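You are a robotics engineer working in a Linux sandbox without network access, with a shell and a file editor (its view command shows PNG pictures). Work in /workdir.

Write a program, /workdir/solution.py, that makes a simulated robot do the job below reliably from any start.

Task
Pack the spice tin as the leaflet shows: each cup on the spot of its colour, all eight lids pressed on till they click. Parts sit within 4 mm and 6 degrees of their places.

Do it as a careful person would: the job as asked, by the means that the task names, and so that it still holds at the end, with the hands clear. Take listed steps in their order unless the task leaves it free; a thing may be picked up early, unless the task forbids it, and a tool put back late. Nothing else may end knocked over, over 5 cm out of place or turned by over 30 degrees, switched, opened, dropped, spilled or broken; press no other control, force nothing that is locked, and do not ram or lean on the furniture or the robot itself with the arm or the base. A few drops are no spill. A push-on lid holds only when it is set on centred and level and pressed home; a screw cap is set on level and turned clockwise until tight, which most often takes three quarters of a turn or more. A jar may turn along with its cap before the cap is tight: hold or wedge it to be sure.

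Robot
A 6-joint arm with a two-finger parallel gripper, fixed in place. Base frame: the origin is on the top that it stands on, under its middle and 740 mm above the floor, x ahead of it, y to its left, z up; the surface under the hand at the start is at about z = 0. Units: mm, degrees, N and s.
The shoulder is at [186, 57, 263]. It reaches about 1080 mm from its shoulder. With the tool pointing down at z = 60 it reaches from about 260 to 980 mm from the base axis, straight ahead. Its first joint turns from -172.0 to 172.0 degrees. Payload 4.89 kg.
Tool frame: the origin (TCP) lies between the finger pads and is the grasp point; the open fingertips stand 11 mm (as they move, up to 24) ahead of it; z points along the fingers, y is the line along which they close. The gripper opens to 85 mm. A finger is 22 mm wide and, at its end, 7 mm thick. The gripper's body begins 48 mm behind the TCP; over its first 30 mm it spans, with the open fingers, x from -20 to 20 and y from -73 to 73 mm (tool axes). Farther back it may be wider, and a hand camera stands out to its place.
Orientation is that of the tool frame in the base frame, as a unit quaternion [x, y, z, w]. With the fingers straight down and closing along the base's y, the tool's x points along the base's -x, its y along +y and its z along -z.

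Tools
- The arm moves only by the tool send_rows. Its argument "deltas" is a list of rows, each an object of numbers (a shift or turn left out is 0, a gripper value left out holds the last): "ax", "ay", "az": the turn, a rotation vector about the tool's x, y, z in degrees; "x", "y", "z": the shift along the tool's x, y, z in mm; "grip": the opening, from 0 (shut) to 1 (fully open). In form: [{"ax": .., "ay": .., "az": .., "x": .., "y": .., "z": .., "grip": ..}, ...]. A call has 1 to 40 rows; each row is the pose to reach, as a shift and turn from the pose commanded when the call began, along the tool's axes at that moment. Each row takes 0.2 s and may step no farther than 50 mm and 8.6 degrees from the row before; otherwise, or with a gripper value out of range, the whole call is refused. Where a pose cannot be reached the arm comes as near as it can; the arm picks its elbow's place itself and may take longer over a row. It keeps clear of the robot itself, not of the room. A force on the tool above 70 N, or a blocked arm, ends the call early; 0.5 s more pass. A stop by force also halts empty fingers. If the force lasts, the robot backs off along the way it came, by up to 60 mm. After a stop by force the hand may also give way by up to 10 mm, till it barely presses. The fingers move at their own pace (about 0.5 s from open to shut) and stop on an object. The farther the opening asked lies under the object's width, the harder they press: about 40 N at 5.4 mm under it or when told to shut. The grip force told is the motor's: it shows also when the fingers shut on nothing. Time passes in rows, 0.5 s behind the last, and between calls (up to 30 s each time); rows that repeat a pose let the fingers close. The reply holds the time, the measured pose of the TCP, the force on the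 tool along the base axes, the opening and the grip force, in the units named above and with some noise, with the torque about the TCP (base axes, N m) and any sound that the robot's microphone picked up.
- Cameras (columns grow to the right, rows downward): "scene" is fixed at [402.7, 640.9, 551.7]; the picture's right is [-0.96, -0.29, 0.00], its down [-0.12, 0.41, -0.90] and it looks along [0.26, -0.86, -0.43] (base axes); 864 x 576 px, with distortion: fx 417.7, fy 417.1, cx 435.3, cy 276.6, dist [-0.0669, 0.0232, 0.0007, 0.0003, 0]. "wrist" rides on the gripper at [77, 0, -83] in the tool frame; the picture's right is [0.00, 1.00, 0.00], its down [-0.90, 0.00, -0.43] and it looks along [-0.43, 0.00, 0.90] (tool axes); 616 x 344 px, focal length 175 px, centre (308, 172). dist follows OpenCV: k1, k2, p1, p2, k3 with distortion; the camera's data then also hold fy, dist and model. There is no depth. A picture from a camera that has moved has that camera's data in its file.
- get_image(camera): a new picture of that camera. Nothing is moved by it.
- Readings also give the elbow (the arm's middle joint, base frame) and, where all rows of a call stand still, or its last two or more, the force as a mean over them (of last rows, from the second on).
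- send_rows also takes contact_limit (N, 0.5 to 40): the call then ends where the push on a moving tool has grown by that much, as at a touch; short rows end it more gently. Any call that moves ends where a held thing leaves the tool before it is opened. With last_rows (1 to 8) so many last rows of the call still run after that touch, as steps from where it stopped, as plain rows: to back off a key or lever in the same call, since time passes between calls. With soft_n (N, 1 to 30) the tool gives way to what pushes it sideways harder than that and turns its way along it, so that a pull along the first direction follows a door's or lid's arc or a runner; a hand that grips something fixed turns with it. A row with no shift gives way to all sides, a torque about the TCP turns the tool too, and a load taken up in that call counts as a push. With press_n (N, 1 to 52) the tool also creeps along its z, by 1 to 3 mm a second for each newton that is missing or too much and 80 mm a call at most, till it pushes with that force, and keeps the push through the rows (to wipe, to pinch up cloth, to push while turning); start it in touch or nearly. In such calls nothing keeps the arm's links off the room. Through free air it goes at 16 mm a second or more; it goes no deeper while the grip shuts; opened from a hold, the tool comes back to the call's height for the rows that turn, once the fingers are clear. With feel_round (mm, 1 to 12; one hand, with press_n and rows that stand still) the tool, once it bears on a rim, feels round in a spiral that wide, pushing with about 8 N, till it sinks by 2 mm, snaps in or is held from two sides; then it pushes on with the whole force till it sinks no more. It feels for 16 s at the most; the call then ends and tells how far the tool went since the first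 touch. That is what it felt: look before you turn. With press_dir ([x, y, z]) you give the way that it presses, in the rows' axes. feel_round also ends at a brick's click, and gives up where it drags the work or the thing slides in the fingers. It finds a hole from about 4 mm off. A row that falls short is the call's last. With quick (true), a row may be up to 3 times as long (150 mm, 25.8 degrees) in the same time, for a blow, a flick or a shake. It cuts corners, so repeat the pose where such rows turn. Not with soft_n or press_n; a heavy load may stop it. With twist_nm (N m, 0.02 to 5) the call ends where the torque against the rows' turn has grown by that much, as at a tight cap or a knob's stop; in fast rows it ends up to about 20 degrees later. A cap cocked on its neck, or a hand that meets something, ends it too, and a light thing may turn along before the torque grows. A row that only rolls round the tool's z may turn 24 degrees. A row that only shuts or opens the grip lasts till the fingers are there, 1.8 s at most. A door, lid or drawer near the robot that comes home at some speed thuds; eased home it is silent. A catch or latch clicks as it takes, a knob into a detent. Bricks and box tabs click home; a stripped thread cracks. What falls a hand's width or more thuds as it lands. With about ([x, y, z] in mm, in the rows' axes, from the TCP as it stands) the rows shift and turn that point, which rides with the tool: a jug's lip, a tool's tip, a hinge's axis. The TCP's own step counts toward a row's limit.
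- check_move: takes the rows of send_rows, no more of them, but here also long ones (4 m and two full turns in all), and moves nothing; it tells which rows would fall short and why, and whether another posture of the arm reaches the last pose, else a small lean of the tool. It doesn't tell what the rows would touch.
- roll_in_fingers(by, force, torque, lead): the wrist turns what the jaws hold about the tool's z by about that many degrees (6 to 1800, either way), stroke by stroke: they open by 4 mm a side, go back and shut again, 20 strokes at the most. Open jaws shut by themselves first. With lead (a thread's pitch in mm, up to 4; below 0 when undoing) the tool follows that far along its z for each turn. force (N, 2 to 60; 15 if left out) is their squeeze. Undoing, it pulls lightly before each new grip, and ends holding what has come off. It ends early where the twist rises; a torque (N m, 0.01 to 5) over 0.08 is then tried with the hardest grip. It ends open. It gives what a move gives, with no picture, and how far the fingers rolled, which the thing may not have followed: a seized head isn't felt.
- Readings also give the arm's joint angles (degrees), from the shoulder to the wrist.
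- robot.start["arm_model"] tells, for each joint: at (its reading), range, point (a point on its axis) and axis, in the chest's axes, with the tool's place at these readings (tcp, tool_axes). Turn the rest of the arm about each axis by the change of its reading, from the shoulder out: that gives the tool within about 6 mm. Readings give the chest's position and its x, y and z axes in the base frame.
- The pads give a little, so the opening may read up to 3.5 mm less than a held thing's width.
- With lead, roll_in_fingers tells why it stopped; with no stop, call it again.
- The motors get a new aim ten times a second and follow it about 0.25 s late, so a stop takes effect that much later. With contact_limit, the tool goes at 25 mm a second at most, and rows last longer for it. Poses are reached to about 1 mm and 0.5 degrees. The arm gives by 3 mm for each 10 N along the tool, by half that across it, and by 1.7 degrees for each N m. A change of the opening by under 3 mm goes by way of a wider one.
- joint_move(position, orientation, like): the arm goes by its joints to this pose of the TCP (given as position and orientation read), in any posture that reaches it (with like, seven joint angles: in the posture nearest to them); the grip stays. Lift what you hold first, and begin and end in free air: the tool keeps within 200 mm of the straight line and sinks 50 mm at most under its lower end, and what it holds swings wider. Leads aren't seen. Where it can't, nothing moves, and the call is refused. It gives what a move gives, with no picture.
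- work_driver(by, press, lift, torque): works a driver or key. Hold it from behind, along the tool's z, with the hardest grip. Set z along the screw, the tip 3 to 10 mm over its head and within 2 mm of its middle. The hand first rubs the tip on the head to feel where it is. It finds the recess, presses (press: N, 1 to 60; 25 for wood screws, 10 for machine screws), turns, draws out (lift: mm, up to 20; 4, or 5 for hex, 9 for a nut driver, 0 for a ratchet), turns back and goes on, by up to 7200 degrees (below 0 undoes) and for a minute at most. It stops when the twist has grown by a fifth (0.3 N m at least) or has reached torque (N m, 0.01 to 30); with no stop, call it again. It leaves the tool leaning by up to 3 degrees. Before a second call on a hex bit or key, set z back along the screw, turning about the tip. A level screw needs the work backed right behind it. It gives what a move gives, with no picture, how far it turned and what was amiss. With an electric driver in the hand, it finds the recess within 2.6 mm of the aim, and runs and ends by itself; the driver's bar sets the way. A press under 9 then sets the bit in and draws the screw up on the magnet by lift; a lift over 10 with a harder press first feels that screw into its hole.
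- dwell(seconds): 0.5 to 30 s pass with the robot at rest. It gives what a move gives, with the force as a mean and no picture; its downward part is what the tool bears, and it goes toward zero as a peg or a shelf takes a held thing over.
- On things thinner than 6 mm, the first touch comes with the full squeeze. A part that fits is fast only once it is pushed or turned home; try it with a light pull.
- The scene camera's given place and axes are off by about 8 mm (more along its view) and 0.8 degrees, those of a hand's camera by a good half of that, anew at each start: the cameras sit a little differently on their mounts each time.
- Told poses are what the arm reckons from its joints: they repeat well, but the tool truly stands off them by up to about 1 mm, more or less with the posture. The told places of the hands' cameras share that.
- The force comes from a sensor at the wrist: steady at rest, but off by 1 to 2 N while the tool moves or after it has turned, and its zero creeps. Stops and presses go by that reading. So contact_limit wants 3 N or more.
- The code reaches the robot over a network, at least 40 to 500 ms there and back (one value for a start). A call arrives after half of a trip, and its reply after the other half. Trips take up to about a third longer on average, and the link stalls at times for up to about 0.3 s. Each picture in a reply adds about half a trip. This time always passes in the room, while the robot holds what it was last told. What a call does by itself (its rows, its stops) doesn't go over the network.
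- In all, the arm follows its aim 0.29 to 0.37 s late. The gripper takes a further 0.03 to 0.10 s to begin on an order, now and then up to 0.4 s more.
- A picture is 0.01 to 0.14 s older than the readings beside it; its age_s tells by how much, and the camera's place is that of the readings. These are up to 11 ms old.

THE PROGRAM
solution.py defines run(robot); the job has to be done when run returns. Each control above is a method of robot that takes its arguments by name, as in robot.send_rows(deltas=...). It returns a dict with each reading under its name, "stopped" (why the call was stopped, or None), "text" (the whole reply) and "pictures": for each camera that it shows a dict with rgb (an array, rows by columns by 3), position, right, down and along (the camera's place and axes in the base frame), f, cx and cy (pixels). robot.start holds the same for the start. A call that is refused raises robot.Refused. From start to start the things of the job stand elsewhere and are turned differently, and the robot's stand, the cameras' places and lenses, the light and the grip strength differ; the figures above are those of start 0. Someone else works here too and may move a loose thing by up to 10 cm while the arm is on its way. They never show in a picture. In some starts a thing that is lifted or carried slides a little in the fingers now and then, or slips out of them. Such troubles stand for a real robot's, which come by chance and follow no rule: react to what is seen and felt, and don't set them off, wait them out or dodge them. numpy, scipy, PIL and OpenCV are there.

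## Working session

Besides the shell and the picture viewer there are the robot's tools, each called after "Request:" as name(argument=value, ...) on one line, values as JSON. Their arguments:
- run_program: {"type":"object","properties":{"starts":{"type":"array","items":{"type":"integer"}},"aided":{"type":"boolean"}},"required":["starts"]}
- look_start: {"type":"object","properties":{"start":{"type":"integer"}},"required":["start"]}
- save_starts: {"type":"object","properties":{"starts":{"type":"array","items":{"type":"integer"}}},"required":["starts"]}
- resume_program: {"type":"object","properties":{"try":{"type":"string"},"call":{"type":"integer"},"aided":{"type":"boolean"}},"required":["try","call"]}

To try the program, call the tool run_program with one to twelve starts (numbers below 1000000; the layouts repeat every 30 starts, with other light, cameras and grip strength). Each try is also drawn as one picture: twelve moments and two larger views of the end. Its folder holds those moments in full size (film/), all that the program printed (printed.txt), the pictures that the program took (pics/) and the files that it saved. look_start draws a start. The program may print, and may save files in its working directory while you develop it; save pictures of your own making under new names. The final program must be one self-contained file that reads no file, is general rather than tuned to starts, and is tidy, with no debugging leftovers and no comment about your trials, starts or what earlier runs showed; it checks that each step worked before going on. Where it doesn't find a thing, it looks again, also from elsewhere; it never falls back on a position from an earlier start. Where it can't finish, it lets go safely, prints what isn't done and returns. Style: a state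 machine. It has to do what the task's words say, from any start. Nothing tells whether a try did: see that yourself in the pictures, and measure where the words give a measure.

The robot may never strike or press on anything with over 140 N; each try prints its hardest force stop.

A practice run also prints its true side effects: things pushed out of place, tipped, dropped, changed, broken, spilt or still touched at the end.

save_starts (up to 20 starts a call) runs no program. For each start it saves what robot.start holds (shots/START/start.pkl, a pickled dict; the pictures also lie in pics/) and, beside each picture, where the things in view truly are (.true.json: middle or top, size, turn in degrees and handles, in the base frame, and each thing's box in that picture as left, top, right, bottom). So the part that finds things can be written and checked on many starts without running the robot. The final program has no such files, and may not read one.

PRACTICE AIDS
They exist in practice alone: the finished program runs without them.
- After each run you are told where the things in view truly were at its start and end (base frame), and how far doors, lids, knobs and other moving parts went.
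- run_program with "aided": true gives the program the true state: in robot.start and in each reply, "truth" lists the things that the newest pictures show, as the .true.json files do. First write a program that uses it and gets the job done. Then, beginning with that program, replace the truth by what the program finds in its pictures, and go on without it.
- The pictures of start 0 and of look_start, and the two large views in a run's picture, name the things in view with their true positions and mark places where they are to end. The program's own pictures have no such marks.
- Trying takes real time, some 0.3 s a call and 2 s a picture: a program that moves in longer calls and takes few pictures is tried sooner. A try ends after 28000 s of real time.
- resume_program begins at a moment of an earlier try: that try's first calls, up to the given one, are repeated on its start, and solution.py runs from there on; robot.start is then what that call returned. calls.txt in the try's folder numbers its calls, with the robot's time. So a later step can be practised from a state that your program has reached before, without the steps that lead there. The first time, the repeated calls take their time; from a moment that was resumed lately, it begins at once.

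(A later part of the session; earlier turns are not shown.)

```bash
cd /workdir; cat dev/p4*.py
```

```text
# ---------------------------------------------------------------------------------------------
# The arm
# ---------------------------------------------------------------------------------------------

FINGERS_DOWN = np.diag([-1.0, 1.0, -1.0])
WIDEST_HEADING = 150


def tool_axes(heading, lean=0.0):
    """Fingers down and the camera behind them, seen along `heading`; `lean` swings the fingers ahead."""
    return turn_z(heading) @ turn_by((0.0, -lean, 0.0)) @ FINGERS_DOWN


def heading_of(axes):
    return math.degrees(math.atan2(-axes[0, 1], axes[1, 1]))


def between(start, goal, share):
    """A pose on the way from start to goal; the heading never passes behind the wrist's limits."""
    first, last = heading_of(start.axes), heading_of(goal.axes)
    slant = turn_z(-first) @ start.axes
    swing = Rotation.from_matrix(turn_z(-last) @ goal.axes @ slant.T).as_rotvec(degrees=True)
    return Pose(start.point + share * (goal.point - start.point),
                turn_z(first + share * (last - first)) @ turn_by(share * swing) @ slant)


class Reach:
    """Tells from the arm's model whether a pose of the tool leaves the elbow a little bent."""

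    def __init__(self, start):
        model = start["arm_model"]
        chest = Pose(np.array(start["chest position"], float), np.array(start["chest axes"], float).T)
        base, shoulder, _, elbow, wrist, knuckle, flange = np.array(model["point"], float)
        hinge = np.array(model["axis"][1], float)

        def link(a, b):
            return np.linalg.norm(np.cross(b - a, hinge))

        self.base = chest.outward(base)
        self.aside = float((knuckle - base) @ hinge)
        self.longest = link(shoulder, elbow) + link(elbow, wrist) - 8.0
        self.wrist = abs(float((flange - knuckle) @ np.array(model["axis"][5])))
        self.hand = float((np.array(model["tcp"]) - knuckle) @ np.array(model["tool_axes"][2]))

    def allows(self, pose):
        root = pose.point - self.hand * pose.axes[:, 2] - self.base
        radius = math.hypot(root[0], root[1])
        if radius < 1.5 * abs(self.aside):
            return False
        bearing = math.atan2(root[1], root[0]) - math.asin(self.aside / radius)
        hinge = np.array([-math.sin(bearing), math.cos(bearing), 0.0])
        ahead = np.cross(pose.axes[:, 2], hinge)
        wrist = root - self.aside * hinge - self.wrist * ahead / np.linalg.norm(ahead)
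        return np.linalg.norm(wrist) <= self.longest


class Arm:
    """Sends the tool along straight lines and keeps track of the pose that it was told to take."""

    def __init__(self, robot):
        self.robot = robot
        self.reply = robot.start
        self.aim = self.pose
        self.mount = np.zeros(6)
        self.clicks = 0

    @property
    def pose(self):
        return Pose(np.array(self.reply["position"], float), Rotation.from_quat(self.reply["orientation"]).as_matrix())

    @property
    def opening(self):
        return float(np.clip(self.reply["gripper_width"], 0.0, FULL_OPENING))

    def listen(self, reply):
        heard = " ".join(line for line in reply["text"].splitlines() if line.startswith("heard"))
        self.clicks += "snap" in heard or "click" in heard
        return reply

    def look(self):
        reply = self.listen(self.robot.get_image(camera="wrist"))
        return Picture(reply["pictures"]["wrist"], self.mount, self.pose, self.opening)

    def grip(self, opening):
        rows = [{"grip": opening / FULL_OPENING}] * 3
        self.reply = self.listen(self.robot.send_rows(deltas=rows))

    def row(self, pose, opening):
        change = self.aim.relative(pose)
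        values = np.r_[change.point, Rotation.from_matrix(change.axes).as_rotvec(degrees=True)]
        row = dict(zip(("x", "y", "z", "ax", "ay", "az"), values.tolist()))
        return row if opening is None else {**row, "grip": opening / FULL_OPENING}

    def move(self, goal, step=40.0, opening=None, touch=None):
        """Go to `goal` in rows of `step` mm, or till the push grows by `touch` N. True if it got there."""
        start = self.aim
        marks = [between(start, goal, share).axes for share in np.linspace(0.0, 1.0, 7)]
        turn = sum(map(angle_between, marks, marks[1:]))
        count = max(1, math.ceil(np.linalg.norm(goal.point - start.point) / step), math.ceil(turn / 7.5))
        path = [between(start, goal, (k + 1) / count) for k in range(count)] + [goal]
        limits = {} if touch is None else {"contact_limit": touch}
        per_call = 22 if turn > 150 else 40
        for first in range(0, len(path), per_call):
            leg = path[first:first + per_call]
            self.reply = self.listen(self.robot.send_rows(deltas=[self.row(pose, opening) for pose in leg], **limits))
            if (self.reply["stopped"] or np.linalg.norm(leg[-1].point - self.pose.point) > 3.0
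                    or angle_between(leg[-1].axes, self.pose.axes) > 2.0):
                self.aim = self.pose
                return False
            self.aim = leg[-1]
        if touch is None:
            # What is left between the aim and the reading at rest is in part a drift of the aim.
            self.aim = between(self.aim, self.pose, 0.4)
        return True

    def rise_to(self, height, step=25.0):
        """Go straight up, if the tool is under this height."""
        return self.aim.point[2] > height - 1.0 or self.move(self.aim.raised(height - self.aim.point[2]), step)


# ---------------------------------------------------------------------------------------------
# Room for the hand
# ---------------------------------------------------------------------------------------------

CAMERA_BOX = ((55, 100), (-22, 22), (-105, -62))
WRIST_BOX = ((-45, 45), (-45, 45), (-280, -170))


def hand_points(opening):
    """Points along the edges of the hand's boxes, in the tool frame."""
    points = []
    for k, box in enumerate(finger_boxes(opening) + [CAMERA_BOX, WRIST_BOX]):
        pitch = 3.0 if k % 4 == 0 and k < 8 else 9.0
        for axis in range(3):
            sides = list(box)
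            sides[axis] = np.linspace(*box[axis], math.ceil((box[axis][1] - box[axis][0]) / pitch) + 1)
            points.extend(itertools.product(*sides))
    return np.unique(np.array(points, float), axis=0)


class Room:
    """What stands in the hand's way: upright cylinders, the tin's wall and the ground round the work."""

    def __init__(self, columns, tin, ground, board):
        self.columns = np.array(columns, float).reshape(-1, 4)  # x, y, radius, top
        self.tin, self.ground, self.board = tin, ground, board

    def clearance(self, points):
        """The least gap between these points and the room, as they come down from above."""
        flat, height = points[:, :2], points[:, 2]
        wall = np.abs(np.linalg.norm(flat - self.tin.point[:2], axis=1) - (TIN_RADIUS + TIN_INNER_RADIUS) / 2)
        gaps = [np.maximum(wall - (TIN_RADIUS - TIN_INNER_RADIUS) / 2, height - self.tin.point[2] - TIN_RIM.height)]
        # The leaflet and other things may stand beyond the ground that the parts cover.
        beyond = (flat @ self.ground[:, :2].T + self.ground[:, 2]).max(axis=1)
        gaps += [45.0 + 0.4 * (height - self.board) - beyond, height - self.board]
        beside = np.linalg.norm(flat[:, None] - self.columns[:, :2], axis=2) - self.columns[:, 2]
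        gaps.append(np.maximum(beside, height[:, None] - self.columns[:, 3]).ravel())
        return float(np.concatenate(gaps).min())


def crampedness(gap):
    """The cost of a gap beside the hand: none for a wide one, steep for a narrow one."""
    return 0.3 * max(0.0, 8.0 - gap) + 1.5 * max(0.0, 3.0 - gap) + 5.0 * max(0.0, 1.0 - gap)


def make_hold(kind, lean, offset, depth):
    """The pose of a level part in the frame of a tool that grips it, leaning, `offset` ahead of its middle."""
    axes = tool_axes(0.0, lean)
    corner = 0.0 if kind is CUP else 11.0 * math.sin(math.radians(lean))
    along = (depth - corner) / math.cos(math.radians(lean)) - fingertip(kind.width)
    return Pose(np.array([offset, 0.0, 0.0]) + along * axes[:, 2], axes).relative(Pose(np.zeros(3)))


def side_hold(lean):
    """The pose of a cup in the frame of a tool that grips it just under its rim, leaning far from its axis."""
    axes = tool_axes(0.0, lean)
    return Pose(-7.0 * UP + (16.0 - fingertip(CUP.width)) * axes[:, 2], axes).relative(Pose(np.zeros(3)))


def tool_pose(hold, part, heading):
    """The pose of the tool that puts the held part's top and axis where the pose `part` has them."""
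    axes = part.axes @ turn_z(heading - heading_of(hold.axes.T)) @ hold.axes.T
    return Pose(part.point - axes @ hold.point, axes)
```

```bash
cd /workdir; cat dev/p5*.py
```

```text
# ---------------------------------------------------------------------------------------------
# What is known of the table
# ---------------------------------------------------------------------------------------------

@dataclass(eq=False)
class Thing:
    """A loose part, as it was last seen."""
    kind: Kind
    pose: Pose
    grain: float = math.inf  # the size of a pixel in the picture that gave the pose
    colour_costs: np.ndarray = None
    astray: bool = False  # it doesn't stand level on the board


class Scene:
    """The tin, what is packed in it and the loose parts round it."""

    def __init__(self, tin, pictures):
        self.tin = tin
        self.board = tin.point[2] - TIN_FLOOR
        self.white, self.spot_of = name_spots(pictures, tin)
        self.ground = circle(tin.point, TIN_RADIUS)  # points that are known to lie over the board
        self.loose = []
        self.cups = {}  # spot: the place of the cup's middle on the tin's floor
        self.lids = set()  # the spots whose lids have clicked
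        self.covered = False

    def seat(self, kind, spot):
        """Where the top of a part is to end."""
        middle = self.cups[spot] if kind is LID else SPOTS[spot].offset
        return Pose(self.tin.outward((*middle, kind.seat)))

    def cup_solids(self, tin):
        return [solid(CUP, Pose(tin.outward((*middle, CUP.seat)))) for middle in self.cups.values()]

    def highest(self):
        tin = self.tin.point[2] + (COVER.seat if self.covered else TIN_RIM.height)
        return max([tin] + [thing.pose.point[2] + thing.kind.radius * math.sin(math.radians(thing.pose.tilt))
                            for thing in self.loose])

    def parts(self, without=None):
        """The kind and the top of each part that is loose or in the tin."""
        return ([(thing.kind, thing.pose.point) for thing in self.loose if thing is not without]
                + [(CUP, self.tin.outward((*middle, CUP.seat))) for middle in self.cups.values()]
                + [(LID, self.seat(LID, spot).point) for spot in self.lids])

    def lacks(self, kind):
        """Whether a part of this kind is neither packed nor known to lie anywhere."""
        known = sum(other is kind for other, _ in self.parts())
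        return known + self.covered < 1 if kind is COVER else known < len(SPOTS)

    def room(self, without=None):
        columns = [(*top[:2], radius, top[2] - depth)
                   for kind, top in self.parts(without) for radius, depth in kind.columns]
        return Room(columns, self.tin, ConvexHull(self.covered_ground()[:, :2]).equations, self.board)

    def covered_ground(self):
        """Points round the ground that the tin and the parts stand on or have stood on."""
        return np.vstack([self.ground, circle(self.tin.point, TIN_RADIUS)]
                         + [circle(thing.pose.point, thing.kind.radius) for thing in self.loose])

    def free_places(self, kind):
        """Poses on the board with room for a part: roomy ones near the tin first."""
        low, high = self.ground[:, :2].min(axis=0), self.ground[:, :2].max(axis=0)
        places = np.array(list(itertools.product(*(np.arange(a, b, 10.0) for a, b in zip(low, high)))))
        edges = ConvexHull(self.ground[:, :2]).equations
        places = places[(places @ edges[:, :2].T + edges[:, 2]).max(axis=1) < 8.0 - kind.radius]
        others = [(self.tin.point, TIN_RADIUS)] + [(thing.pose.point, thing.kind.radius) for thing in self.loose]
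        gaps = np.array([np.linalg.norm(places - point[:2], axis=1) - radius - kind.radius for point, radius in others])
        order = np.argsort(0.02 * gaps[0] - np.minimum(gaps.min(axis=0), 30.0))
        return [Pose(np.r_[places[k], self.board + kind.height]) for k in order if gaps[:, k].min() > 10.0]

    def cup_of(self, colour):
        """The loose cup of this colour, or None. All the loose cups have to be right way up."""
        cups = [thing for thing in self.loose if thing.kind is CUP]
        wanted = [k for k, name in enumerate(LEAFLET_ORDER) if self.spot_of[name] not in self.cups]
        costs = np.array([thing.colour_costs[wanted] for thing in cups]).reshape(len(cups), len(wanted))
        return next((cups[row] for row, column in zip(*linear_sum_assignment(costs))
                     if LEAFLET_ORDER[wanted[column]] == colour
                     and costs[row, column] < cups[row].colour_costs.min() + 0.1), None)

    # -- Loose parts

    def take_stock(self, picture):
        """Bring the list of the parts that stand on the board up to date with what a picture shows."""
        span = min(1.1 * (picture.camera.point[2] - self.board), 330.0)
        view = picture.masked([tin_solid(self.tin)])
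        for kind in (CUP, COVER, LID):
            centre = np.r_[picture.tool.point[:2], self.board + kind.height]
            seen = [self.note(view, kind, pose) for pose in find_standing(view, kind, centre, span)]
            for thing in [thing for thing in self.loose if thing.kind is kind and thing not in seen]:
                if not thing.astray and self.in_plain_view(view, thing):
                    fit = fit_standing(view, kind, thing.pose)
                    if fit.support.min() > 0.6 and flat_distance(fit.pose.point, thing.pose.point) < 5.0:
                        self.note(view, kind, fit.pose)
                    else:
                        self.loose.remove(thing)

    def note(self, view, kind, pose):
        """Enter a standing part in the list, and return its entry; None if the sighting is of no use."""
        grain = view.grain(pose.point)
        costs = cup_colour_costs(view, pose.point, self.white) if kind is CUP else None
        if grain > 2.4 or flat_distance(pose.point, self.tin.point) < TIN_RADIUS:
            return None
        if kind is CUP and (costs is None or costs.min() > 0.3):
            return None
        thing = next((other for other in self.loose
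                      if other.kind is kind and flat_distance(other.pose.point, pose.point) < 15.0), None)
        if thing is None:
            if kind is LID and any(other.kind is CUP and flat_distance(other.pose.point, pose.point) < 50.0
                                   for other in self.loose):
                return None
            thing = Thing(kind, pose)
            self.loose.append(thing)
        if grain < 1.3 * thing.grain or flat_distance(thing.pose.point, pose.point) > 3.0 * grain:
            thing.pose, thing.grain, thing.colour_costs, thing.astray = pose, grain, costs, False
        return thing

    def can_be_at(self, kind, pose):
        """Whether a part at this pose would be over the board. One that leans is no lower than one that stands."""
        edges = ConvexHull(self.covered_ground()[:, :2]).equations
        lowest = self.board + (kind.radius - 3.0 if pose.lying else kind.height - 8.0)
        return pose.point[2] > lowest and (edges @ np.r_[pose.point[:2], 1.0]).max() < 40.0

    def unknown_parts(self, picture, kind):
        """Poses of parts of this kind that seem to show but aren't known: one that lies, and one that leans.

        A lid's edge is like a cup's rim. The rim of a cup that lies, or leans on the tin's wall, shows badly.
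        """
        known = [top for other, top in self.parts() if other is kind]
        known += [top + LID.rings[1].height * UP for other, top in self.parts() if other is LID and kind is CUP]

        def is_unknown(fit):
            top, grain = fit.pose.point, picture.grain(fit.pose.point)
            apart = [grain * np.linalg.norm(picture.project(top) - picture.project(other)) for other in known]
            in_tin = flat_distance(top, self.tin.point) < TIN_RADIUS
            return (is_part(picture, kind, fit, 0.62 if in_tin != fit.pose.lying else SURE_RIM)
                    and self.can_be_at(kind, fit.pose) and grain < 1.3 and min(apart, default=math.inf) > 12.0)

        under = np.r_[picture.tool.point[:2], self.board]
        lying = find_lying(picture, under + CUP.radius * UP, 150.0) if kind is CUP else []
        for fits in (lying, find_leaning(picture, kind, under + kind.height * UP, 130.0)):
            yield from itertools.islice((fit.pose for fit in fits if is_unknown(fit)), 1)

    def note_astray(self, pictures, kind, guess):
        """Enter a part that doesn't stand level on the board, if pictures from several sides show it."""
        fit = fit_from_sides(pictures, kind, guess)
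        front = max(pictures, key=lambda picture: picture.facing(fit.pose.point, fit.pose.axes[:, 2]))
        costs = cup_colour_costs(front, fit.pose.point, self.white) if kind is CUP else None
        if kind is CUP and costs is None:
            return
        if fit.support.min() > 0.5 and self.can_be_at(kind, fit.pose):
            self.loose.append(Thing(kind, fit.pose, front.grain(guess.point), costs, astray=True))

    def in_plain_view(self, view, thing):
        taller = [solid(CUP, other.pose) for other in self.loose if other.kind is CUP and thing.kind is not CUP]
        outline = view.project(thing.pose.outward(ring_points(thing.kind.rings)[0]))
        return view.grain(thing.pose.point) <= 1.6 and view.masked(taller).shows(outline).mean() > 0.9

    # -- The tin and what is in it

    def mark_packed(self, kind, spot):
        if kind is CUP:
            self.cups[spot] = SPOTS[spot].offset
        elif kind is LID:
            self.lids.add(spot)
        else:
            self.covered = True

    def mark_unpacked(self, kind, spot):
        if kind is CUP:
            del self.cups[spot]
        elif kind is LID:
            self.lids.remove(spot)
        else:
            self.covered = False

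    def follow_tin(self, view, by_knobs=False):
        """Update the tin's pose by its rim, or by the small lids' knobs. False if it is not where it was."""
        if by_knobs:
            knobs = [Ring(LID.rings[0].radius, LID.seat, "step", middle, 24) for middle in self.cups.values()]
            fit = fit_rings(view, knobs, self.tin, (2, 2, 0.3, 0, 0, 1), (3.0, 1.5))
            if np.sum((fit.support > 0.55) & (fit.in_view > 0.6)) < 3:
                return False
        else:
            fit = fit_rings(view, (TIN_RIM,), self.tin, (3, 3, 0.3, 0, 0, 0))
            if fit.support[0] < 0.65 or fit.in_view[0] < 0.18:
                return False
            free = [ring for spot, ring in enumerate(SPOTS) if spot not in self.cups]
            cups = [replace(CUP.rings[0], height=CUP.seat, offset=middle, count=32) for middle in self.cups.values()]
            if len(free) > 2:
                view = floor_view(view, fit.pose, self.cup_solids(fit.pose))
            fit = fit_rings(view, free if len(free) > 2 else cups, fit.pose, (0.1, 0.1, 0.1, 0, 0, 0.5), (3.0, 1.5))
        self.tin = Pose(np.r_[fit.pose.point[:2], self.board + TIN_FLOOR], fit.pose.axes)
        return True

    def refind_tin(self, view):
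        """Find the tin after it was moved. False if it doesn't show."""
        for middle in find_rims(view, self.tin.point, 150.0):
            turn = wheel_turn(view, middle, with_cups=bool(self.cups))
            if turn is not None:
                poses = [Pose(middle, turn_z(turn + 60 * k)) for k in range(6)]
                self.tin = min(poses, key=lambda pose: self.colour_misfit(view, pose))
                return self.follow_tin(view)
        return False

    def colour_misfit(self, view, tin):
        """How badly the colours of the spots and the spices agree with this pose of the tin."""
        floor = floor_view(view, tin, self.cup_solids(tin))
        misfits = []
        for k, colour in enumerate(LEAFLET_ORDER):
            spot = self.spot_of[colour]
            if spot in self.cups:
                seen, shades = view.colour(circle(spot_place(tin, spot, CUP.seat - 2), 16.0)), SPICE_SHADES
            else:
                seen, shades = floor.colour(disc(spot_place(tin, spot), 15.0)), SPOT_SHADES
            if seen is not None:
                misfits.append(shade_costs(seen, self.white, shades)[k])
        return np.mean(misfits) if misfits else math.inf

    def is_home(self, kind, spot, pose):
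        """Whether a part at this pose is level and at its seat."""
        seat = self.seat(kind, spot).point
        return (flat_distance(pose.point, seat) < 4.5 and abs(pose.point[2] - seat[2]) < 3.0
                and pose.tilt < (2.0 if kind is COVER else 5.0))

    def shows_home(self, pictures, kind, spot):
        """Whether the pictures show the part of a spot at its seat."""
        fit = fit_views(pictures, kind.rings, self.seat(kind, spot), (3, 3, 2, 3, 3, 0), (4.0, 2.5, 1.5))
        return fit.support.mean() > 0.55 and self.is_home(kind, spot, fit.pose)

    def measure_cup(self, view, spot):
        """Update where a seated cup stands in its well."""
        seat = self.seat(CUP, spot)
        fit = fit_standing(view, CUP, seat)
        if fit.support[0] > 0.7 and flat_distance(fit.pose.point, seat.point) < 2.5:
            self.cups[spot] = tuple(self.tin.inward(fit.pose.point)[:2])
```

```bash
cd /workdir; sed -n 1,300p dev/p6*.py
```

```text
# ---------------------------------------------------------------------------------------------
# Choosing a grasp
# ---------------------------------------------------------------------------------------------

HEADINGS = range(-WIDEST_HEADING, WIDEST_HEADING + 1, 10)
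LEANS = (0, 8, 14, 18, 22, 26, 30, 35, 40, 45)
SIDE_LEANS = (50, 55, 60, 65, 70, 77, 85, 95, 105)  # from the axis of a cup that lies on its side
TIGHTEST = -1.5  # the least clearance that will do: the boxes round the fingers are a little too large


@dataclass
class Grasp:
    hold: Pose
    depth: float
    heading: float
    opening: float
    seat_heading: float


def heading_gaps(reach, room, hold, part, opening):
    """The hand's clearance when it holds a part at a pose, for each heading that the arm can take there."""
    points = hand_points(opening)
    poses = {heading: tool_pose(hold, part, heading) for heading in HEADINGS}
    return {heading: room.clearance(pose.outward(points)) for heading, pose in poses.items()
            if reach.allows(pose) and reach.allows(pose.raised(90.0))}


def pick_poses(reach, part, holds):
    """Headings and leans at which the arm can grip a part, with the tool's poses.

    The tool leans no more than it must, unless the part is astray.
    """
    for heading in HEADINGS:
        for lean, hold in holds.items():
            pose = tool_pose(hold, part.pose, heading)
            if reach.allows(pose) and reach.allows(pose.raised(90.0)):
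                yield heading, lean, pose
                if not part.astray:
                    break


def plan_grasp(reach, room, part, seat):
    """The grasp with room for the hand both where the part lies and at its seat, or None."""
    if part.pose.lying:
        return plan_side_grasp(reach, room, part)
    kind = part.kind
    hands = {gap: hand_points(kind.width + gap) for gap in (15.0, 6.0)}
    best, least = None, math.inf
    for depth, offset in itertools.product(kind.depths, (0.0, 3.0, -3.0, 6.0, -6.0) if kind is CUP else (0.0,)):
        holds = {lean: make_hold(kind, lean, offset, depth) for lean in LEANS}
        seats = {}
        for (heading, lean, pose), gap in itertools.product(pick_poses(reach, part, holds), hands):
            pick_cost = (0.08 * lean + 0.25 * abs(offset) + 0.2 * (kind.depths[0] - depth) + 0.004 * abs(heading)
                         + 0.15 * (15.0 - gap))
            here = room.clearance(pose.outward(hands[gap])) if pick_cost < least else -math.inf
            if here < TIGHTEST or pick_cost + crampedness(here) > least:
                continue
            if lean not in seats:
                seats[lean] = heading_gaps(reach, room, holds[lean], seat, kind.width + kind.release_gap)
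            for seat_heading, there in seats[lean].items():
                cost = pick_cost + crampedness(here) + crampedness(there) + turning_cost(heading, seat_heading)
                if cost < least:
                    best, least = Grasp(holds[lean], depth, heading, kind.width + gap, seat_heading), cost
    return best


def plan_side_grasp(reach, room, cup):
    """The grasp by which a cup on its side can be turned the most upright, or None."""
    opening = CUP.width + 15.0
    hand, best, least = hand_points(opening), None, math.inf
    for lean, sign, heading in itertools.product(SIDE_LEANS, (1, -1), range(-180, 180, 5)):
        hold = side_hold(sign * lean)
        pose = tool_pose(hold, cup.pose, heading)
        if (pose.axes[2, 2] < -0.8 and abs(heading_of(pose.axes)) <= WIDEST_HEADING
                and reach.allows(pose) and reach.allows(pose.raised(90.0))):
            gap = room.clearance(pose.outward(hand))
            cost = crampedness(gap) + 0.1 * lean + 4.0 * abs(pose.axes[2, 1])
            if gap > 0.0 and cost < least:
                best, least = Grasp(hold, CUP.radius + 16.0, heading, opening, heading), cost
    return best


def turning_cost(heading, other):
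    return 0.0 if heading == other else 0.8 + 0.004 * abs(heading - other)


# ---------------------------------------------------------------------------------------------
# The job
# ---------------------------------------------------------------------------------------------

SURVEY_HEIGHT = 345.0
SIDES = (0.0, 100.0, -100.0)  # headings to look from
TRIES = 6


class GiveUp(Exception):
    """The job can't be finished."""


class Job:
    """The state machine. Each state is a method that returns the next state."""

    def __init__(self, robot):
        self.arm = Arm(robot)
        self.reach = Reach(robot.start)
        self.rough_tin = self.scene = None
        self.kind = self.colour = self.spot = None  # the step in hand
        self.part = self.grasp = None
        self.hold = None  # the pose of the held part in the tool's frame
        self.gripped = None  # a picture of it, as it was gripped
        self.lost_at = None
        self.doubted = []  # the kinds and spots of packed parts that didn't show as seated
        self.clicks_before = 0
        self.tries = {}

    def run(self):
        state = self.find_tin
        try:
            while state:
                state = state()
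        except (GiveUp, ValueError, self.arm.robot.Refused) as reason:
            self.let_go()
            print(f"Not finished: {reason}. Still to do: {', '.join(self.undone()) or 'the last check'}.")
        else:
            print("The tin is packed: seven cups on their spots, and all eight lids clicked.")

    # -- Bookkeeping

    def steps_left(self):
        """The leaflet's steps that aren't done, each as a kind and a colour."""
        scene = self.scene
        steps = [(kind, colour) for kind in (CUP, LID) for colour in LEAFLET_ORDER
                 if not scene or scene.spot_of[colour] not in (scene.cups if kind is CUP else scene.lids)]
        return steps + ([] if scene and scene.covered else [(COVER, None)])

    def undone(self):
        return [step_name(*step) for step in self.steps_left()]

    def tried(self, what):
        return self.tries.get((what, self.kind, self.spot), 0)

    def count(self, what, limit=TRIES):
        """Count one more try at `what` in the step in hand; give up after too many."""
        if self.tried(what) >= limit:
            during = f" ({step_name(self.kind, self.colour)})" if self.kind else ""
            raise GiveUp(f"{limit} tries to {what} were not enough{during}")
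        self.tries[what, self.kind, self.spot] = self.tried(what) + 1
        return self.tried(what)

    def seat(self):
        return self.scene.seat(self.kind, self.spot)

    def pick_part(self):
        """The loose part that the step in hand needs, or None. One that lies astray comes first."""
        if self.kind is CUP:
            return next((cup for cup in self.scene.loose if cup.pose.lying), None) or self.scene.cup_of(self.colour)
        return min((thing for thing in self.scene.loose if thing.kind is self.kind), default=None,
                   key=lambda thing: (not thing.astray, flat_distance(thing.pose.point, self.arm.aim.point)))

    def still_held(self):
        return self.arm.opening > self.kind.width - 6.0

    def height_over(self, pose):
        """How far the top of the held part is over a pose."""
        return self.arm.pose.outward(self.hold.point)[2] - pose.point[2]

    def gaps_at(self, pose):
        return heading_gaps(self.reach, self.scene.room(), self.hold, pose, self.kind.width + self.kind.release_gap)

    # -- Moving and looking

    def travel_height(self):
        """A height of the TCP at which all is cleared, even by a part that hangs at the fingertips."""
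        if self.hold is None:
            return self.scene.highest() + 16.0 + fingertip(0.0)
        return self.scene.highest() + 5.0 + self.kind.height + fingertip(self.kind.width)

    def over(self, pose, rise=0.0):
        return pose.raised(self.travel_height() + rise - pose.point[2])

    def travel(self, goal):
        """Up and across to `goal`, which is high enough; an empty hand opens. False if the arm was stopped."""
        step, opening = (45.0, FULL_OPENING) if self.hold is None else (30.0, None)
        if not self.arm.rise_to(self.travel_height()):
            return False
        if not all(self.reach.allows(between(self.arm.aim, goal, share)) for share in (0.15, 0.3, 0.5, 0.7, 0.85)):
            inward = np.r_[self.scene.tin.point[:2] - self.arm.aim.point[:2], 0.0]
            if not self.arm.move(Pose(self.arm.aim.point + 0.4 * inward, self.arm.aim.axes), step):
                return False
        return self.arm.move(goal, step, opening)

    def viewpoint(self, place, height, heading=0.0):
        """A pose of the tool over a place, or as near as the arm gets."""
        outward = place[:2] - self.reach.base[:2]
        for back, lean in itertools.product(range(0, 400, 20), LEANS[:6]):
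            pose = Pose(np.r_[place[:2] - back * outward / np.linalg.norm(outward), height], tool_axes(heading, lean))
            if self.reach.allows(pose):
                return pose
        raise GiveUp("a place to look from is out of reach")

    def past_held(self, picture):
        """The picture without what the part in the fingers hides. A small lid is clear."""
        if self.hold is None or self.kind is LID:
            return picture
        pose = picture.tool.compose(self.hold)
        window = pose.outward(ring_points(COVER.rings[1:2])[0]) if self.kind is COVER else None
        return picture.masked([solid(self.kind, pose)], within=window)

    def follow_tin(self, view):
        return self.scene.follow_tin(view, by_knobs=self.hold is not None and self.kind is COVER)

    def look_at_tin(self):
        """Look into the tin from over its middle, and from higher up if it isn't there. None if stopped."""
        for rise in (0.0, 0.0, 90.0, 0.0, 200.0, 0.0):
            before = self.scene.tin.point
            axes = self.arm.aim.axes if self.hold else tool_axes(heading_of(self.arm.aim.axes))
            ahead = turn_z(heading_of(axes)) @ (15.0 - 0.15 * rise * bool(self.hold), 0.0, 0.0)
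            if not self.travel(self.over(Pose(before + ahead, axes), rise)):
                return None
            view = self.past_held(self.arm.look())
            found = self.follow_tin(view) or self.scene.refind_tin(view)
            if found and rise == 0.0 and flat_distance(before, self.scene.tin.point) < 15.0:
                return view
        raise GiveUp("the tin is not to be seen")

    def look_round(self, pose):
        """Go to a pose and take stock of the tin and the loose parts. Returns the picture."""
        self.travel(pose)
        picture = self.arm.look()
        if not self.scene.follow_tin(picture):
            self.scene.refind_tin(picture)
        self.scene.take_stock(picture)
        return picture

    def look_from_sides(self, place, headings=SIDES):
        """Pictures of a place from close over it."""
        pictures = []
        for heading in headings:
            self.travel(self.viewpoint(place, max(self.travel_height(), place[2] + 50.0) + 10.0, heading))
            pictures.append(self.arm.look())
        return pictures

    def look_into_mouth(self, cup):
        """Two pictures of a cup on its side, from before its mouth."""
        mouth = cup.axes[:, 2]
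        headings = math.degrees(math.atan2(-mouth[1], -mouth[0])) + np.array([-30.0, 30.0])
        return self.look_from_sides(cup.point + 30.0 * mouth, np.clip(headings, -WIDEST_HEADING, WIDEST_HEADING))

    def look_for_astray(self, picture):
        """If a part for the step in hand is missing and the picture shows one astray, see that from more sides."""
        for guess in self.scene.unknown_parts(picture, self.kind) if self.scene.lacks(self.kind) else ():
            if self.scene.lacks(self.kind):
                pictures = self.look_into_mouth(guess) if guess.lying else self.look_from_sides(guess.point)
                self.scene.note_astray(pictures, self.kind, guess)

    def see_hold(self, picture):
        """Update how the part lies in the fingers. False if that is unsure, or far from how it was gripped."""
        if self.kind is CUP:
            hold = find_held_cup(picture, self.gripped, self.grasp.hold)
        else:
            hold = find_held_lid(picture, self.kind, self.hold)
        if hold is None:
            fit = fit_slid(picture.unmasked() if self.kind is CUP else picture, self.kind, self.grasp.hold)
            self.hold = picture.tool.relative(fit.pose) if fit.support.mean() > 0.55 else self.hold
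            return False
        self.hold = hold
        slide = self.grasp.hold.relative(hold)
        return np.linalg.norm(slide.point) < 0.4 * self.grasp.depth + 1.0 and slide.tilt < 10.0

    def lower_to_touch(self, goal, slow_from):
        """Come down from over `goal` till the held part touches. False if it never does."""
        return not (self.arm.move(goal.raised(self.arm.aim.point[2] - goal.point[2]), 20.0)
                    and self.arm.move(goal.raised(slow_from), 5.0, touch=6.0)
                    and self.arm.move(goal.raised(-slow_from / 2), 1.2, touch=4.0))

    def open_and_leave(self):
        """Open just enough, and leave straight up."""
        self.arm.grip(self.arm.opening + self.kind.release_gap)
        self.hold = None
        self.arm.move(self.arm.aim.raised(self.grasp.depth + 5.0), 7.0)

    def put_on_board(self):
        """Set the held part down on a free place. Returns its pose there, or None if that failed."""
        for place in self.scene.free_places(self.kind)[::3][:30]:
            gaps = self.gaps_at(place)
            heading = min(gaps, key=lambda h: crampedness(gaps[h]) + 0.004 * abs(h), default=None)
            if heading is None or gaps[heading] < 2.0:
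                continue
            goal = tool_pose(self.hold, place, heading)
            if not (self.arm.rise_to(self.travel_height() + 20.0) and self.travel(self.over(goal, 20.0))):
                return None
            if not self.lower_to_touch(goal, 20.0) or not self.still_held():
                return None
            if self.height_over(place) < 0.5 * self.grasp.depth + 4.0:
                self.open_and_leave()
                return place
            self.look_round(self.over(goal, 40.0))
        return None
```

```bash
cd /workdir; sed -n 301,600p dev/p6*.py
```

```text
    def let_go(self):
        """Put down what the fingers hold, and take the hand clear."""
        try:
            if self.hold and self.still_held() and self.put_on_board() is None and self.still_held():
                self.arm.move(self.arm.aim.raised(self.scene.board - self.arm.aim.point[2]), 3.0, touch=4.0)
                self.open_and_leave()
            self.park()
        except self.arm.robot.Refused as reason:
            print(f"The hand could not be taken clear: {reason}")

    # -- States: getting to know the table

    def find_tin(self):
        """Look down from high over the table till the tin is seen."""
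        self.count("find the tin")
        self.arm.rise_to(SURVEY_HEIGHT, 40.0)
        for bearing, distance in itertools.product((0, 30, -30), (650.0, 450.0, 850.0)):
            place = turn_z(bearing) @ (distance, 0.0, 0.0)
            self.arm.move(self.viewpoint(place, SURVEY_HEIGHT), 45.0, FULL_OPENING)
            self.rough_tin = find_empty_tin(self.arm.look(), place + 10.0 * UP, 300.0)
            if self.rough_tin:
                return self.calibrate_camera
        return self.find_tin

    def calibrate_camera(self):
        """Look at the tin from several sides, to learn how the camera sits and what colour each spot has."""
        pictures, tins = [], []
        for heading, lean, ahead, rise in ((0, 0, 20, 230), (0, 0, 20, 105), (0, 25, -15, 105), (0, -25, 45, 105),
                                           (-100, 0, 20, 105), (100, 0, 20, 105)):
            pose = Pose(self.rough_tin.point + turn_z(heading) @ (ahead, 0.0, rise), tool_axes(heading, lean))
            if self.reach.allows(pose) and self.arm.move(pose, 45.0):
                picture = self.arm.look()
                tin = find_empty_tin(picture, self.rough_tin.point, 45.0)
                if tin:
                    pictures.append(picture)
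                    tins.append(tin)
        if len(pictures) < 5:
            return self.find_tin
        mount, tin, worst = calibrate(pictures, tins)
        if worst > 0.6:
            return self.find_tin
        self.arm.mount, self.scene = mount, Scene(tin, pictures[1:])
        self.scene.take_stock(pictures[0])
        return self.survey

    def survey(self):
        """Look round the tin for the loose parts: for all at first, later for one that is missing."""
        rounds = self.count("find the loose parts", 3)
        scene, height = self.scene, (190.0, 150.0, 230.0)[rounds - 1]
        outward = np.r_[scene.tin.point[:2] - self.reach.base[:2], 0.0]
        outward /= np.linalg.norm(outward)
        stations = ((260, 0), (-190, 0), (30, 130), (330, 130), (-190, 150), (0, 0), (330, -70), (-190, -70))
        for visited, (ahead, aside) in enumerate(stations, 1):
            place = scene.tin.point + ahead * outward + aside * np.cross(UP, outward)
            picture = self.look_round(self.viewpoint(place, max(scene.board + height, self.travel_height())))
            if rounds > 1:
                self.look_for_astray(picture)
            if self.pick_part() if self.kind else visited >= 2 and not any(map(scene.lacks, (CUP, LID, COVER))):
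                break
        scene.ground = scene.covered_ground()
        return self.choose_step

    # -- States: one step of the leaflet

    def choose_step(self):
        if not self.steps_left():
            return self.park
        self.kind, self.colour = self.steps_left()[0]
        self.spot = self.scene.spot_of.get(self.colour, 0)
        return self.locate if self.lost_at is None else self.search

    def locate(self):
        """Go over the part and see that it is there."""
        self.count("reach the part", 4 * TRIES)
        self.part = self.pick_part()
        if self.part is None:
            return self.survey
        self.grasp = plan_grasp(self.reach, self.scene.room(self.part), self.part, self.seat())
        expected = self.part.pose
        if self.grasp is None:
            self.count("find room to grip the part", 3)
            self.look_round(self.viewpoint(expected.point, self.travel_height() + 40.0))
            return self.locate
        if not self.travel(self.over(tool_pose(self.grasp.hold, expected, self.grasp.heading))):
            return self.locate
        self.part.grain = math.inf
        self.scene.take_stock(self.arm.look())
        if self.pick_part() is not self.part or flat_distance(self.part.pose.point, expected.point) > 6.0:
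            return self.locate
        return self.take

    def take(self):
        """Look once more from close by, come down round the part and shut the fingers."""
        self.count("grip the part", 2 * TRIES)
        part, grasp = self.part, self.grasp
        goal = tool_pose(grasp.hold, part.pose, grasp.heading)
        upward = UP - goal.axes[2, 1] * goal.axes[:, 1]  # as steep as the planes of the finger pads allow
        if not self.arm.move(Pose(goal.point + (grasp.depth + 12.0) * upward, goal.axes), 20.0, grasp.opening):
            return self.locate
        if not part.astray:
            fit = fit_standing(self.arm.look(), self.kind, part.pose)
            if fit.support.min() < 0.45 or flat_distance(fit.pose.point, part.pose.point) > 3.5:
                return self.miss
            part.pose = Pose((fit.pose.point + part.pose.point) / 2, part.pose.axes)
        if not self.arm.move(tool_pose(grasp.hold, part.pose, grasp.heading), 4.0, touch=6.0):
            return self.miss
        self.arm.grip(0.0)
        if abs(self.arm.opening - self.kind.width) > 4.0:
            self.arm.grip(grasp.opening)
            return self.miss
        self.scene.loose.remove(part)
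        self.hold = grasp.hold
        if part.pose.lying:
            return self.stand_up
        self.gripped = self.arm.look() if self.kind is CUP else None
        return self.carry

    def carry(self):
        """Lift the part and bring it over its seat."""
        self.count("carry the part", 4 * TRIES)
        arrived = self.travel(self.over(tool_pose(self.hold, self.seat(), self.grasp.seat_heading)))
        if not self.still_held():
            return self.recover
        return self.line_up if arrived else self.carry

    def line_up(self):
        """See how the part lies in the fingers and where its seat is."""
        picture, before = self.arm.look(), self.seat().point
        if not self.see_hold(picture):
            if self.tried("set the part aside") < 2:
                return self.set_aside
            self.hold = self.grasp.hold
        view = self.past_held(picture)
        if not self.follow_tin(view):
            view = self.look_at_tin()
            if view is None:
                return self.carry
        if self.kind is LID:
            self.scene.measure_cup(view, self.spot)
        gaps = self.gaps_at(self.seat())
        heading = min(gaps, key=lambda h: crampedness(gaps[h]) + 2.0 * turning_cost(h, self.grasp.seat_heading),
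                      default=None)
        if heading is None or gaps[heading] < TIGHTEST:
            return self.set_aside
        if heading != self.grasp.seat_heading or flat_distance(before, self.seat().point) > 4.0:
            self.grasp.seat_heading = heading
            return self.carry
        return self.set_down

    def set_down(self):
        """Lower the part till it touches, and see that it touched at its seat."""
        attempt = self.count("seat the part", 2 * TRIES)
        shift = turn_z(120.0 * attempt) @ (1.5, 0.0, 0.0) * (attempt > 3)
        self.clicks_before = self.arm.clicks
        goal = tool_pose(self.hold, Pose(self.seat().point + shift), self.grasp.seat_heading)
        touched = self.lower_to_touch(goal, 10.0)
        if not self.still_held():
            return self.recover
        if touched and abs(self.height_over(self.seat())) < (2.6 if self.kind is CUP else 3.5):
            return self.release if self.kind is CUP else self.press
        if self.kind is not CUP and self.arm.clicks > self.clicks_before:
            return self.press
        return self.set_aside if attempt % 3 == 0 else self.carry

    def press(self):
        """Press the lid straight down, harder each time, till it clicks."""
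        for force in (14.0, 20.0, 27.0):
            self.arm.move(self.arm.aim.raised(-5.0 - 0.5 * force), 1.2, touch=force)
            if self.arm.clicks > self.clicks_before:
                return self.release
        return self.set_aside if self.count("press the lid on") % 2 == 0 else self.carry

    def release(self):
        self.open_and_leave()
        self.scene.mark_packed(self.kind, self.spot)
        return self.check

    def check(self):
        """See that the part is in its place, and that no open cup was knocked out of its own."""
        scene = self.scene
        self.count("check the part", 2 * TRIES)
        if scene.covered:
            view = self.arm.look() if self.travel(self.over(self.arm.aim)) else None
        else:
            view = self.look_at_tin()
        if view is None:
            return self.check
        open_spots = set(scene.cups) - scene.lids
        parts = {(self.kind, self.spot)} | {(CUP, spot) for spot in open_spots}
        self.doubted = [part for part in parts if not scene.shows_home([view], *part)]
        for spot in open_spots:
            scene.measure_cup(view, spot)
        return self.check_again if self.doubted else self.choose_step

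    def park(self):
        """Take the hand well clear."""
        self.arm.move(self.arm.aim.raised(120.0), 40.0)
        return None

    # -- States: troubles

    def set_aside(self):
        """The part lies badly in the fingers: put it on the board, to grip it anew."""
        self.count("set the part aside")
        place = self.put_on_board()
        if place is None:
            return self.set_aside if self.still_held() else self.recover
        self.lost_at = place.point
        return self.search

    def stand_up(self):
        """A cup was gripped on its side: set it aside as upright as the hand can, so that it settles on its foot."""
        lean = math.degrees(math.atan2(self.hold.axes[2, 0], -self.hold.axes[2, 2]))
        self.hold = Pose(self.hold.point, tool_axes(0.0, np.clip(lean, -35.0, 35.0)).T)
        return self.set_aside

    def check_again(self):
        """Look from all sides at each doubted part. One that is not at its seat is to be packed anew."""
        scene = self.scene
        for kind, spot in self.doubted:
            seat = scene.seat(kind, spot).point
            if not scene.shows_home(self.look_from_sides(seat), kind, spot):
                scene.mark_unpacked(kind, spot)
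                self.lost_at = seat
        return self.choose_step

    def miss(self):
        """The part is not where it was thought to be."""
        self.scene.loose.remove(self.part)
        self.lost_at = self.part.pose.point
        return self.search

    def recover(self):
        """The part has left the fingers."""
        self.count("hold on to the part", 2 * TRIES)
        self.hold, self.lost_at = None, self.arm.pose.point
        return self.search

    def search(self):
        """Look for a lost part where it was last, and in the tin. A cup may have fallen right into its well."""
        for place, heading in itertools.product((self.lost_at, self.scene.tin.point), SIDES + (WIDEST_HEADING,)):
            self.look_for_astray(self.look_round(self.viewpoint(place, self.travel_height() + 40.0, heading)))
            if not self.scene.lacks(self.kind):
                break
        self.lost_at, part = None, self.pick_part()
        if self.kind is CUP and part and self.scene.is_home(CUP, self.spot, part.pose):
            self.scene.loose.remove(part)
            self.scene.mark_packed(CUP, self.spot)
            return self.check
        return self.locate


def step_name(kind, colour):
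    return {CUP: f"the {colour} cup", LID: f"the lid of the {colour} cup", COVER: "the large lid"}[kind]


def run(robot):
    Job(robot).run()
```

```bash
cd /workdir; cat dev/t25.py; echo ------; cat dev/faults.py; echo ------; cat dev/tail.py; echo -----; cat dev/t24.py
```

```text
exec(open('/workdir/dev/load.py').read())
import json
d='runs/026_start3694/pics/'
S=json.load(open(d+'000_scene.json')); W=json.load(open(d+'003_wrist.json'))
def ray(j,u,v):
    x,y=(u-j['cx'])/j['f'],(v-j['cy'])/j['f']
    if 'dist' in j: x,y=cv2.undistortPoints(np.array([[[x,y]]]),np.eye(3),np.array(j['dist']))[0,0]
    return np.array(j['position']),np.array(j['right'])*x+np.array(j['down'])*y+np.array(j['along'])
o,a=ray(W,0,168.5); _,b=ray(W,95,290); n=np.cross(a,b)
tops=[]
for u,v in ((298.4,172.8),(438.4,180)):
    p,r=ray(S,u,v); tops.append(p+r*((o-p)@n)/(r@n))
bots=[]
for u,v in ((290,272.4),(429.2,287.2)):
    p,r=ray(S,u,v); bots.append(p+r*(-p[2]/r[2]))
print(np.array(tops),np.array(bots))
uu,vv=np.meshgrid(np.linspace(0,1,40),np.linspace(0,1,30)); uu=uu.ravel()[:,None]; vv=vv.ravel()[:,None]
LEAF=(tops[0]*(1-uu)+tops[1]*uu)*vv+(bots[0]*(1-uu)+bots[1]*uu)*(1-vv)
def wrist1(R,pose):
    root=pose.point-R.hand*pose.axes[:,2]-R.base
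    bearing=math.atan2(root[1],root[0])-math.asin(R.aside/math.hypot(*root[:2])); hinge=np.array([-math.sin(bearing),math.cos(bearing),0])
    ahead=np.cross(pose.axes[:,2],hinge)
    return R.base+root-(R.aside-7)*hinge-R.wrist*ahead/np.linalg.norm(ahead)
def gaps(dd):
    L=pickle.load(open(dd+'/log.pkl','rb')); R=Reach(L[0][2]); out=[]
    for k,(c,kw,o) in enumerate(L):
        if c!='send_rows': continue
        P=Pose(np.array(o['position']),Rotation.from_quat(o['orientation']).as_matrix()); w=wrist1(R,P); e=np.array(o['elbow'])
        seg=w+np.linspace(0,1,20)[:,None]*(e-w)
        out.append((float(round(np.linalg.norm(seg[:,None]-LEAF,axis=2).min())),k,np.round(w).tolist(),np.round(P.point).tolist(),'LEANT' if 'leant' in o['text'] else ''))
    return R,sorted(out)
if __name__=='__main__':
  for dd in ['runs/026_start3694','runs/019_start112','runs/019_start147','runs/027_start3694']:
    R,g=gaps(dd); print(dd,R.base)
    for x in g[:(9 if '027' in dd else 2)]: print('  ',x)
------


# ======================= dev faults =======================
_done = set()
_line_up, _set_down = Job.line_up, Job.set_down
def _drop(self, shift=(0, 0, 0)):
    self.arm.move(Pose(self.arm.aim.point + shift, self.arm.aim.axes), 20.0)
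    self.arm.grip(self.kind.width + 14)
    self.arm.grip(0.0)if self.kind is not CUP else self.arm.grip(self.kind.width + 14)
    print('   FAULT drop', shift)
    return self.recover
def set_down(self):
    key = (self.kind.name, self.colour)
    if key in FAULTS and key not in _done and FAULTS[key][0] != 'lay':
        _done.add(key); how, shift = FAULTS[key]
        if how == 'drop': return _drop(self, np.array(shift, float))
        if how == 'miss':
            print('   FAULT miss', shift)
            self.lower_to_touch(tool_pose(self.hold, Pose(self.seat().point + shift), self.grasp.seat_heading), 20.0)
            return self.release
    return _set_down(self)
Job.set_down = set_down

_carry = Job.carry
def carry(self):
    key = (self.kind.name, self.colour)
    if key in FAULTS and key not in _done and FAULTS[key][0] == 'lay':
        _done.add(key); x, y, bearing = FAULTS[key][1]
        arm = self.arm
        lean = math.degrees(math.atan2(self.hold.axes[2, 0], -self.hold.axes[2, 2]))
        # turn the cup past its tipping angle and let go
        opts = []
        for tool_lean in (-45.0, 45.0):
            tilt = tool_lean - lean
            heading = (bearing + (0 if tilt < 0 else 180) + 180) % 360 - 180
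            if abs(tilt) > 56 and abs(heading) <= 155: opts.append((tool_lean, heading, tilt))
        if not opts: opts = [(lean - 64.0, bearing, -64.0)]
        tool_lean, heading, tilt = opts[0]
        axes = tool_axes(heading, tool_lean)
        top = np.array([x, y, self.scene.board + 39.0])
        goal = Pose(top - axes @ self.hold.point, axes)
        print('   FAULT lay', x, y, bearing, 'tilt', round(tilt), 'reach', self.reach.allows(goal))
        arm.rise_to(170.0); arm.move(goal.raised(170 - goal.point[2]), 30.0)
        self.lower_to_touch(goal, 16.0)
        arm.grip(80.0); arm.move(arm.aim.raised(90.0), 10.0)
        self.hold, self.lost_at = None, top
        return self.search
    return _carry(self)
Job.carry = carry
------


# ======================= dev tail =======================
import pickle as _pk, time as _tm
np.set_printoptions(precision=1, suppress=True, linewidth=200)
_LOG = []
class _Spy:
    def __init__(s, r): s.r = r; s.start = r.start; s.Refused = r.Refused; s.n = 0; s.truth = None; s.tag=''; _LOG.append(('start', {}, r.start))
    def send_rows(s, **kw):
        o = s.r.send_rows(**kw); s.n += 1; _LOG.append(('send_rows', kw, o))
        ex = [x for x in o['text'].split('\n') if x.split(':')[0] not in ('time','position','orientation','ft_force','wrist_torque','gripper_width','finger_force','joint angles','elbow','chest position','chest axes',"joints allow a turn about the tool's z of",'mean force')]
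        if ex: print(f'     [{s.n}]', np.array(o['position']), 'w', o['gripper_width'], 'lim', kw.get('contact_limit'), [e.replace('the force on the tool changed by as much as was asked', 'TOUCH').split(';')[0] for e in ex])
        return o
    def get_image(s, **kw):
        o = s.r.get_image(**kw); s.n += 1; _LOG.append(('get_image', kw, o))
        t = o.get('truth'); s.truth = t['things'] if isinstance(t, dict) else t
        return o
def _true(job, kind, point):
    T = job.arm.robot.truth
    if not T: return None, None
    key = {CUP: 'cup', LID: 'small', COVER: 'large', None: 'tin'}[kind]
    T = [t for t in T if key in t['name'].split()]
    if not T: return None, None
    t = min(T, key=lambda t: flat_distance(t['centre'], point))
    return t, np.array(t['centre'])
def _wrap(name):
    f = getattr(Job, name)
    def g(self):
        r = self.arm.robot
        n0 = r.n; hold0 = self.hold
        nxt = f(self); extra = ''
        sc = self.scene
        if name == 'calibrate_camera' and sc: extra = f'mount {np.round(self.arm.mount,2).tolist()} tin {sc.tin.point} {sc.spot_of}'
        if name in ('search',): extra = ' '.join(f"{t.kind.name} {t.pose.point} mid {t.pose.outward((0,0,-t.kind.height/2))} tilt {t.pose.tilt:.0f} true {_true(self, t.kind, t.pose.point)[1]} {(_true(self, t.kind, t.pose.point)[0] or {}).get('tilt')}" for t in sc.loose if t.astray)
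        if name == 'survey': extra = ' '.join(f"{LEAFLET_ORDER[int(np.argmin(t.colour_costs))] if t.kind is CUP else t.kind.name[0]}({t.pose.point[0]:.0f},{t.pose.point[1]:.0f})" for t in sc.loose)
        if name == 'choose_step' and self.kind: extra = '======== ' + step_name(self.kind, self.colour)[4:] + f" t={self.arm.reply['time']}"
        if name == 'locate' and self.part is not None and self.grasp:
            t, c = _true(self, self.kind, self.part.pose.point); g_ = self.grasp
            extra = f"at {self.part.pose.point} tilt {self.part.pose.tilt:.0f} true {c} head {g_.heading}->{g_.seat_heading} lean {math.degrees(math.acos(min(1,-g_.hold.axes[2,2]))):.0f} hold {g_.hold.point} depth {g_.depth:.0f} open {g_.opening}"
        if name == 'line_up' and self.hold is not None:
            d = self.grasp.hold.relative(self.hold); P = self.arm.pose.compose(self.hold)
            t, c = _true(self, self.kind, P.point); t2, c2 = _true(self, None, sc.tin.point)
            extra = f"slid {self.hold.point-self.grasp.hold.point} tilt {d.tilt:.1f} w {self.arm.opening}" + (f" est-true {P.outward((0,0,-self.kind.height/2))-c} tt {t['tilt']}" if t else '') + (f" tin-true {(sc.tin.point-c2)[:2]}" if t2 else '') + f" gap {self.gaps_at(self.seat()).get(self.grasp.seat_heading,-99):.1f}"
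        if name in ('set_down', 'press') and self.hold is not None: extra = f'over seat {self.height_over(self.seat()):.1f}'
        if name == 'check' and self.spot in sc.cups: extra = f'tin {sc.tin.point[:2]} {math.degrees(math.atan2(sc.tin.axes[1,0],sc.tin.axes[0,0])):.1f} cup off {np.array(sc.cups[self.spot])-SPOTS[self.spot].offset}'
        if name == 'check' and self.doubted: extra += f' DOUBT {[(k.name, s_) for k, s_ in self.doubted]}'
        if name not in ('release',) or extra: print(f'{n0:3d} {name}>{nxt.__name__ if nxt else None}', extra)
        return nxt
    g.__name__ = name
    setattr(Job, name, g)
for _n in ('find_tin calibrate_camera survey choose_step locate take carry line_up set_down press release check set_aside stand_up miss recover park check_again search').split():
    if hasattr(Job, _n): _wrap(_n)
def run(robot):
    import contextlib, io
    buf = io.StringIO()
    try:
        with contextlib.redirect_stdout(buf):
            Job(_Spy(robot)).run()
    finally:
        _pk.dump(_LOG, open('log.pkl', 'wb'))
        open('trace.txt', 'w').write(buf.getvalue())
        print(buf.getvalue().strip().split('\n')[-1], 'cpu %.0f' % _tm.process_time())
-----
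exec(open('/workdir/dev/load.py').read())
L=pickle.load(open('runs/026_start3694/log.pkl','rb'))
R=Reach(L[0][2]); print('hand',R.hand,'wrist',R.wrist,len(hand_points(73)))
for lean in (55,-55,100):
    h=side_hold(lean); print(lean, math.degrees(math.atan2(h.axes[2,0],-h.axes[2,2])), h.point)
sc=object.__new__(Scene); sc.tin=Pose(np.array([700,-35,17.5])); sc.board=12.8; sc.cups={}; sc.lids=set(); sc.covered=False
sc.loose=[Thing(CUP,Pose(np.array([x,y,49.2]))) for x,y in ((865,-10),(1045,-10),(955,-10),(865,-100))]+[Thing(LID,Pose(np.array([x,133,32.8]))) for x in range(430,971,90)]+[Thing(COVER,Pose(np.array([450,-35,48.3])))]
sc.ground=np.vstack([circle((1045,-100,0),29),circle((1045,80,0),29)]); sc.ground=sc.covered_ground()
for mid in ((1011,64),(960,-85),(870,60),(1040,-90)):
    row=[]
    for b in range(-150,181,30):
        ax=turn_z(b)@turn_by((0,83,0)); cup=Thing(CUP,Pose(np.r_[mid,39.6]+18.2*ax[:,2],ax),astray=True)
        g=plan_side_grasp(R,sc.room(),cup)
        if g is None: row.append(f'{b}:none'); continue
        P=tool_pose(g.hold,cup.pose,g.heading)
        row.append(f"{b}:l{math.degrees(math.atan2(g.hold.axes[2,0],-g.hold.axes[2,2])):.0f}/h{heading_of(P.axes):.0f}/g{sc.room().clearance(P.outward(hand_points(73))):.0f}")
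    print(mid,' '.join(row))
```

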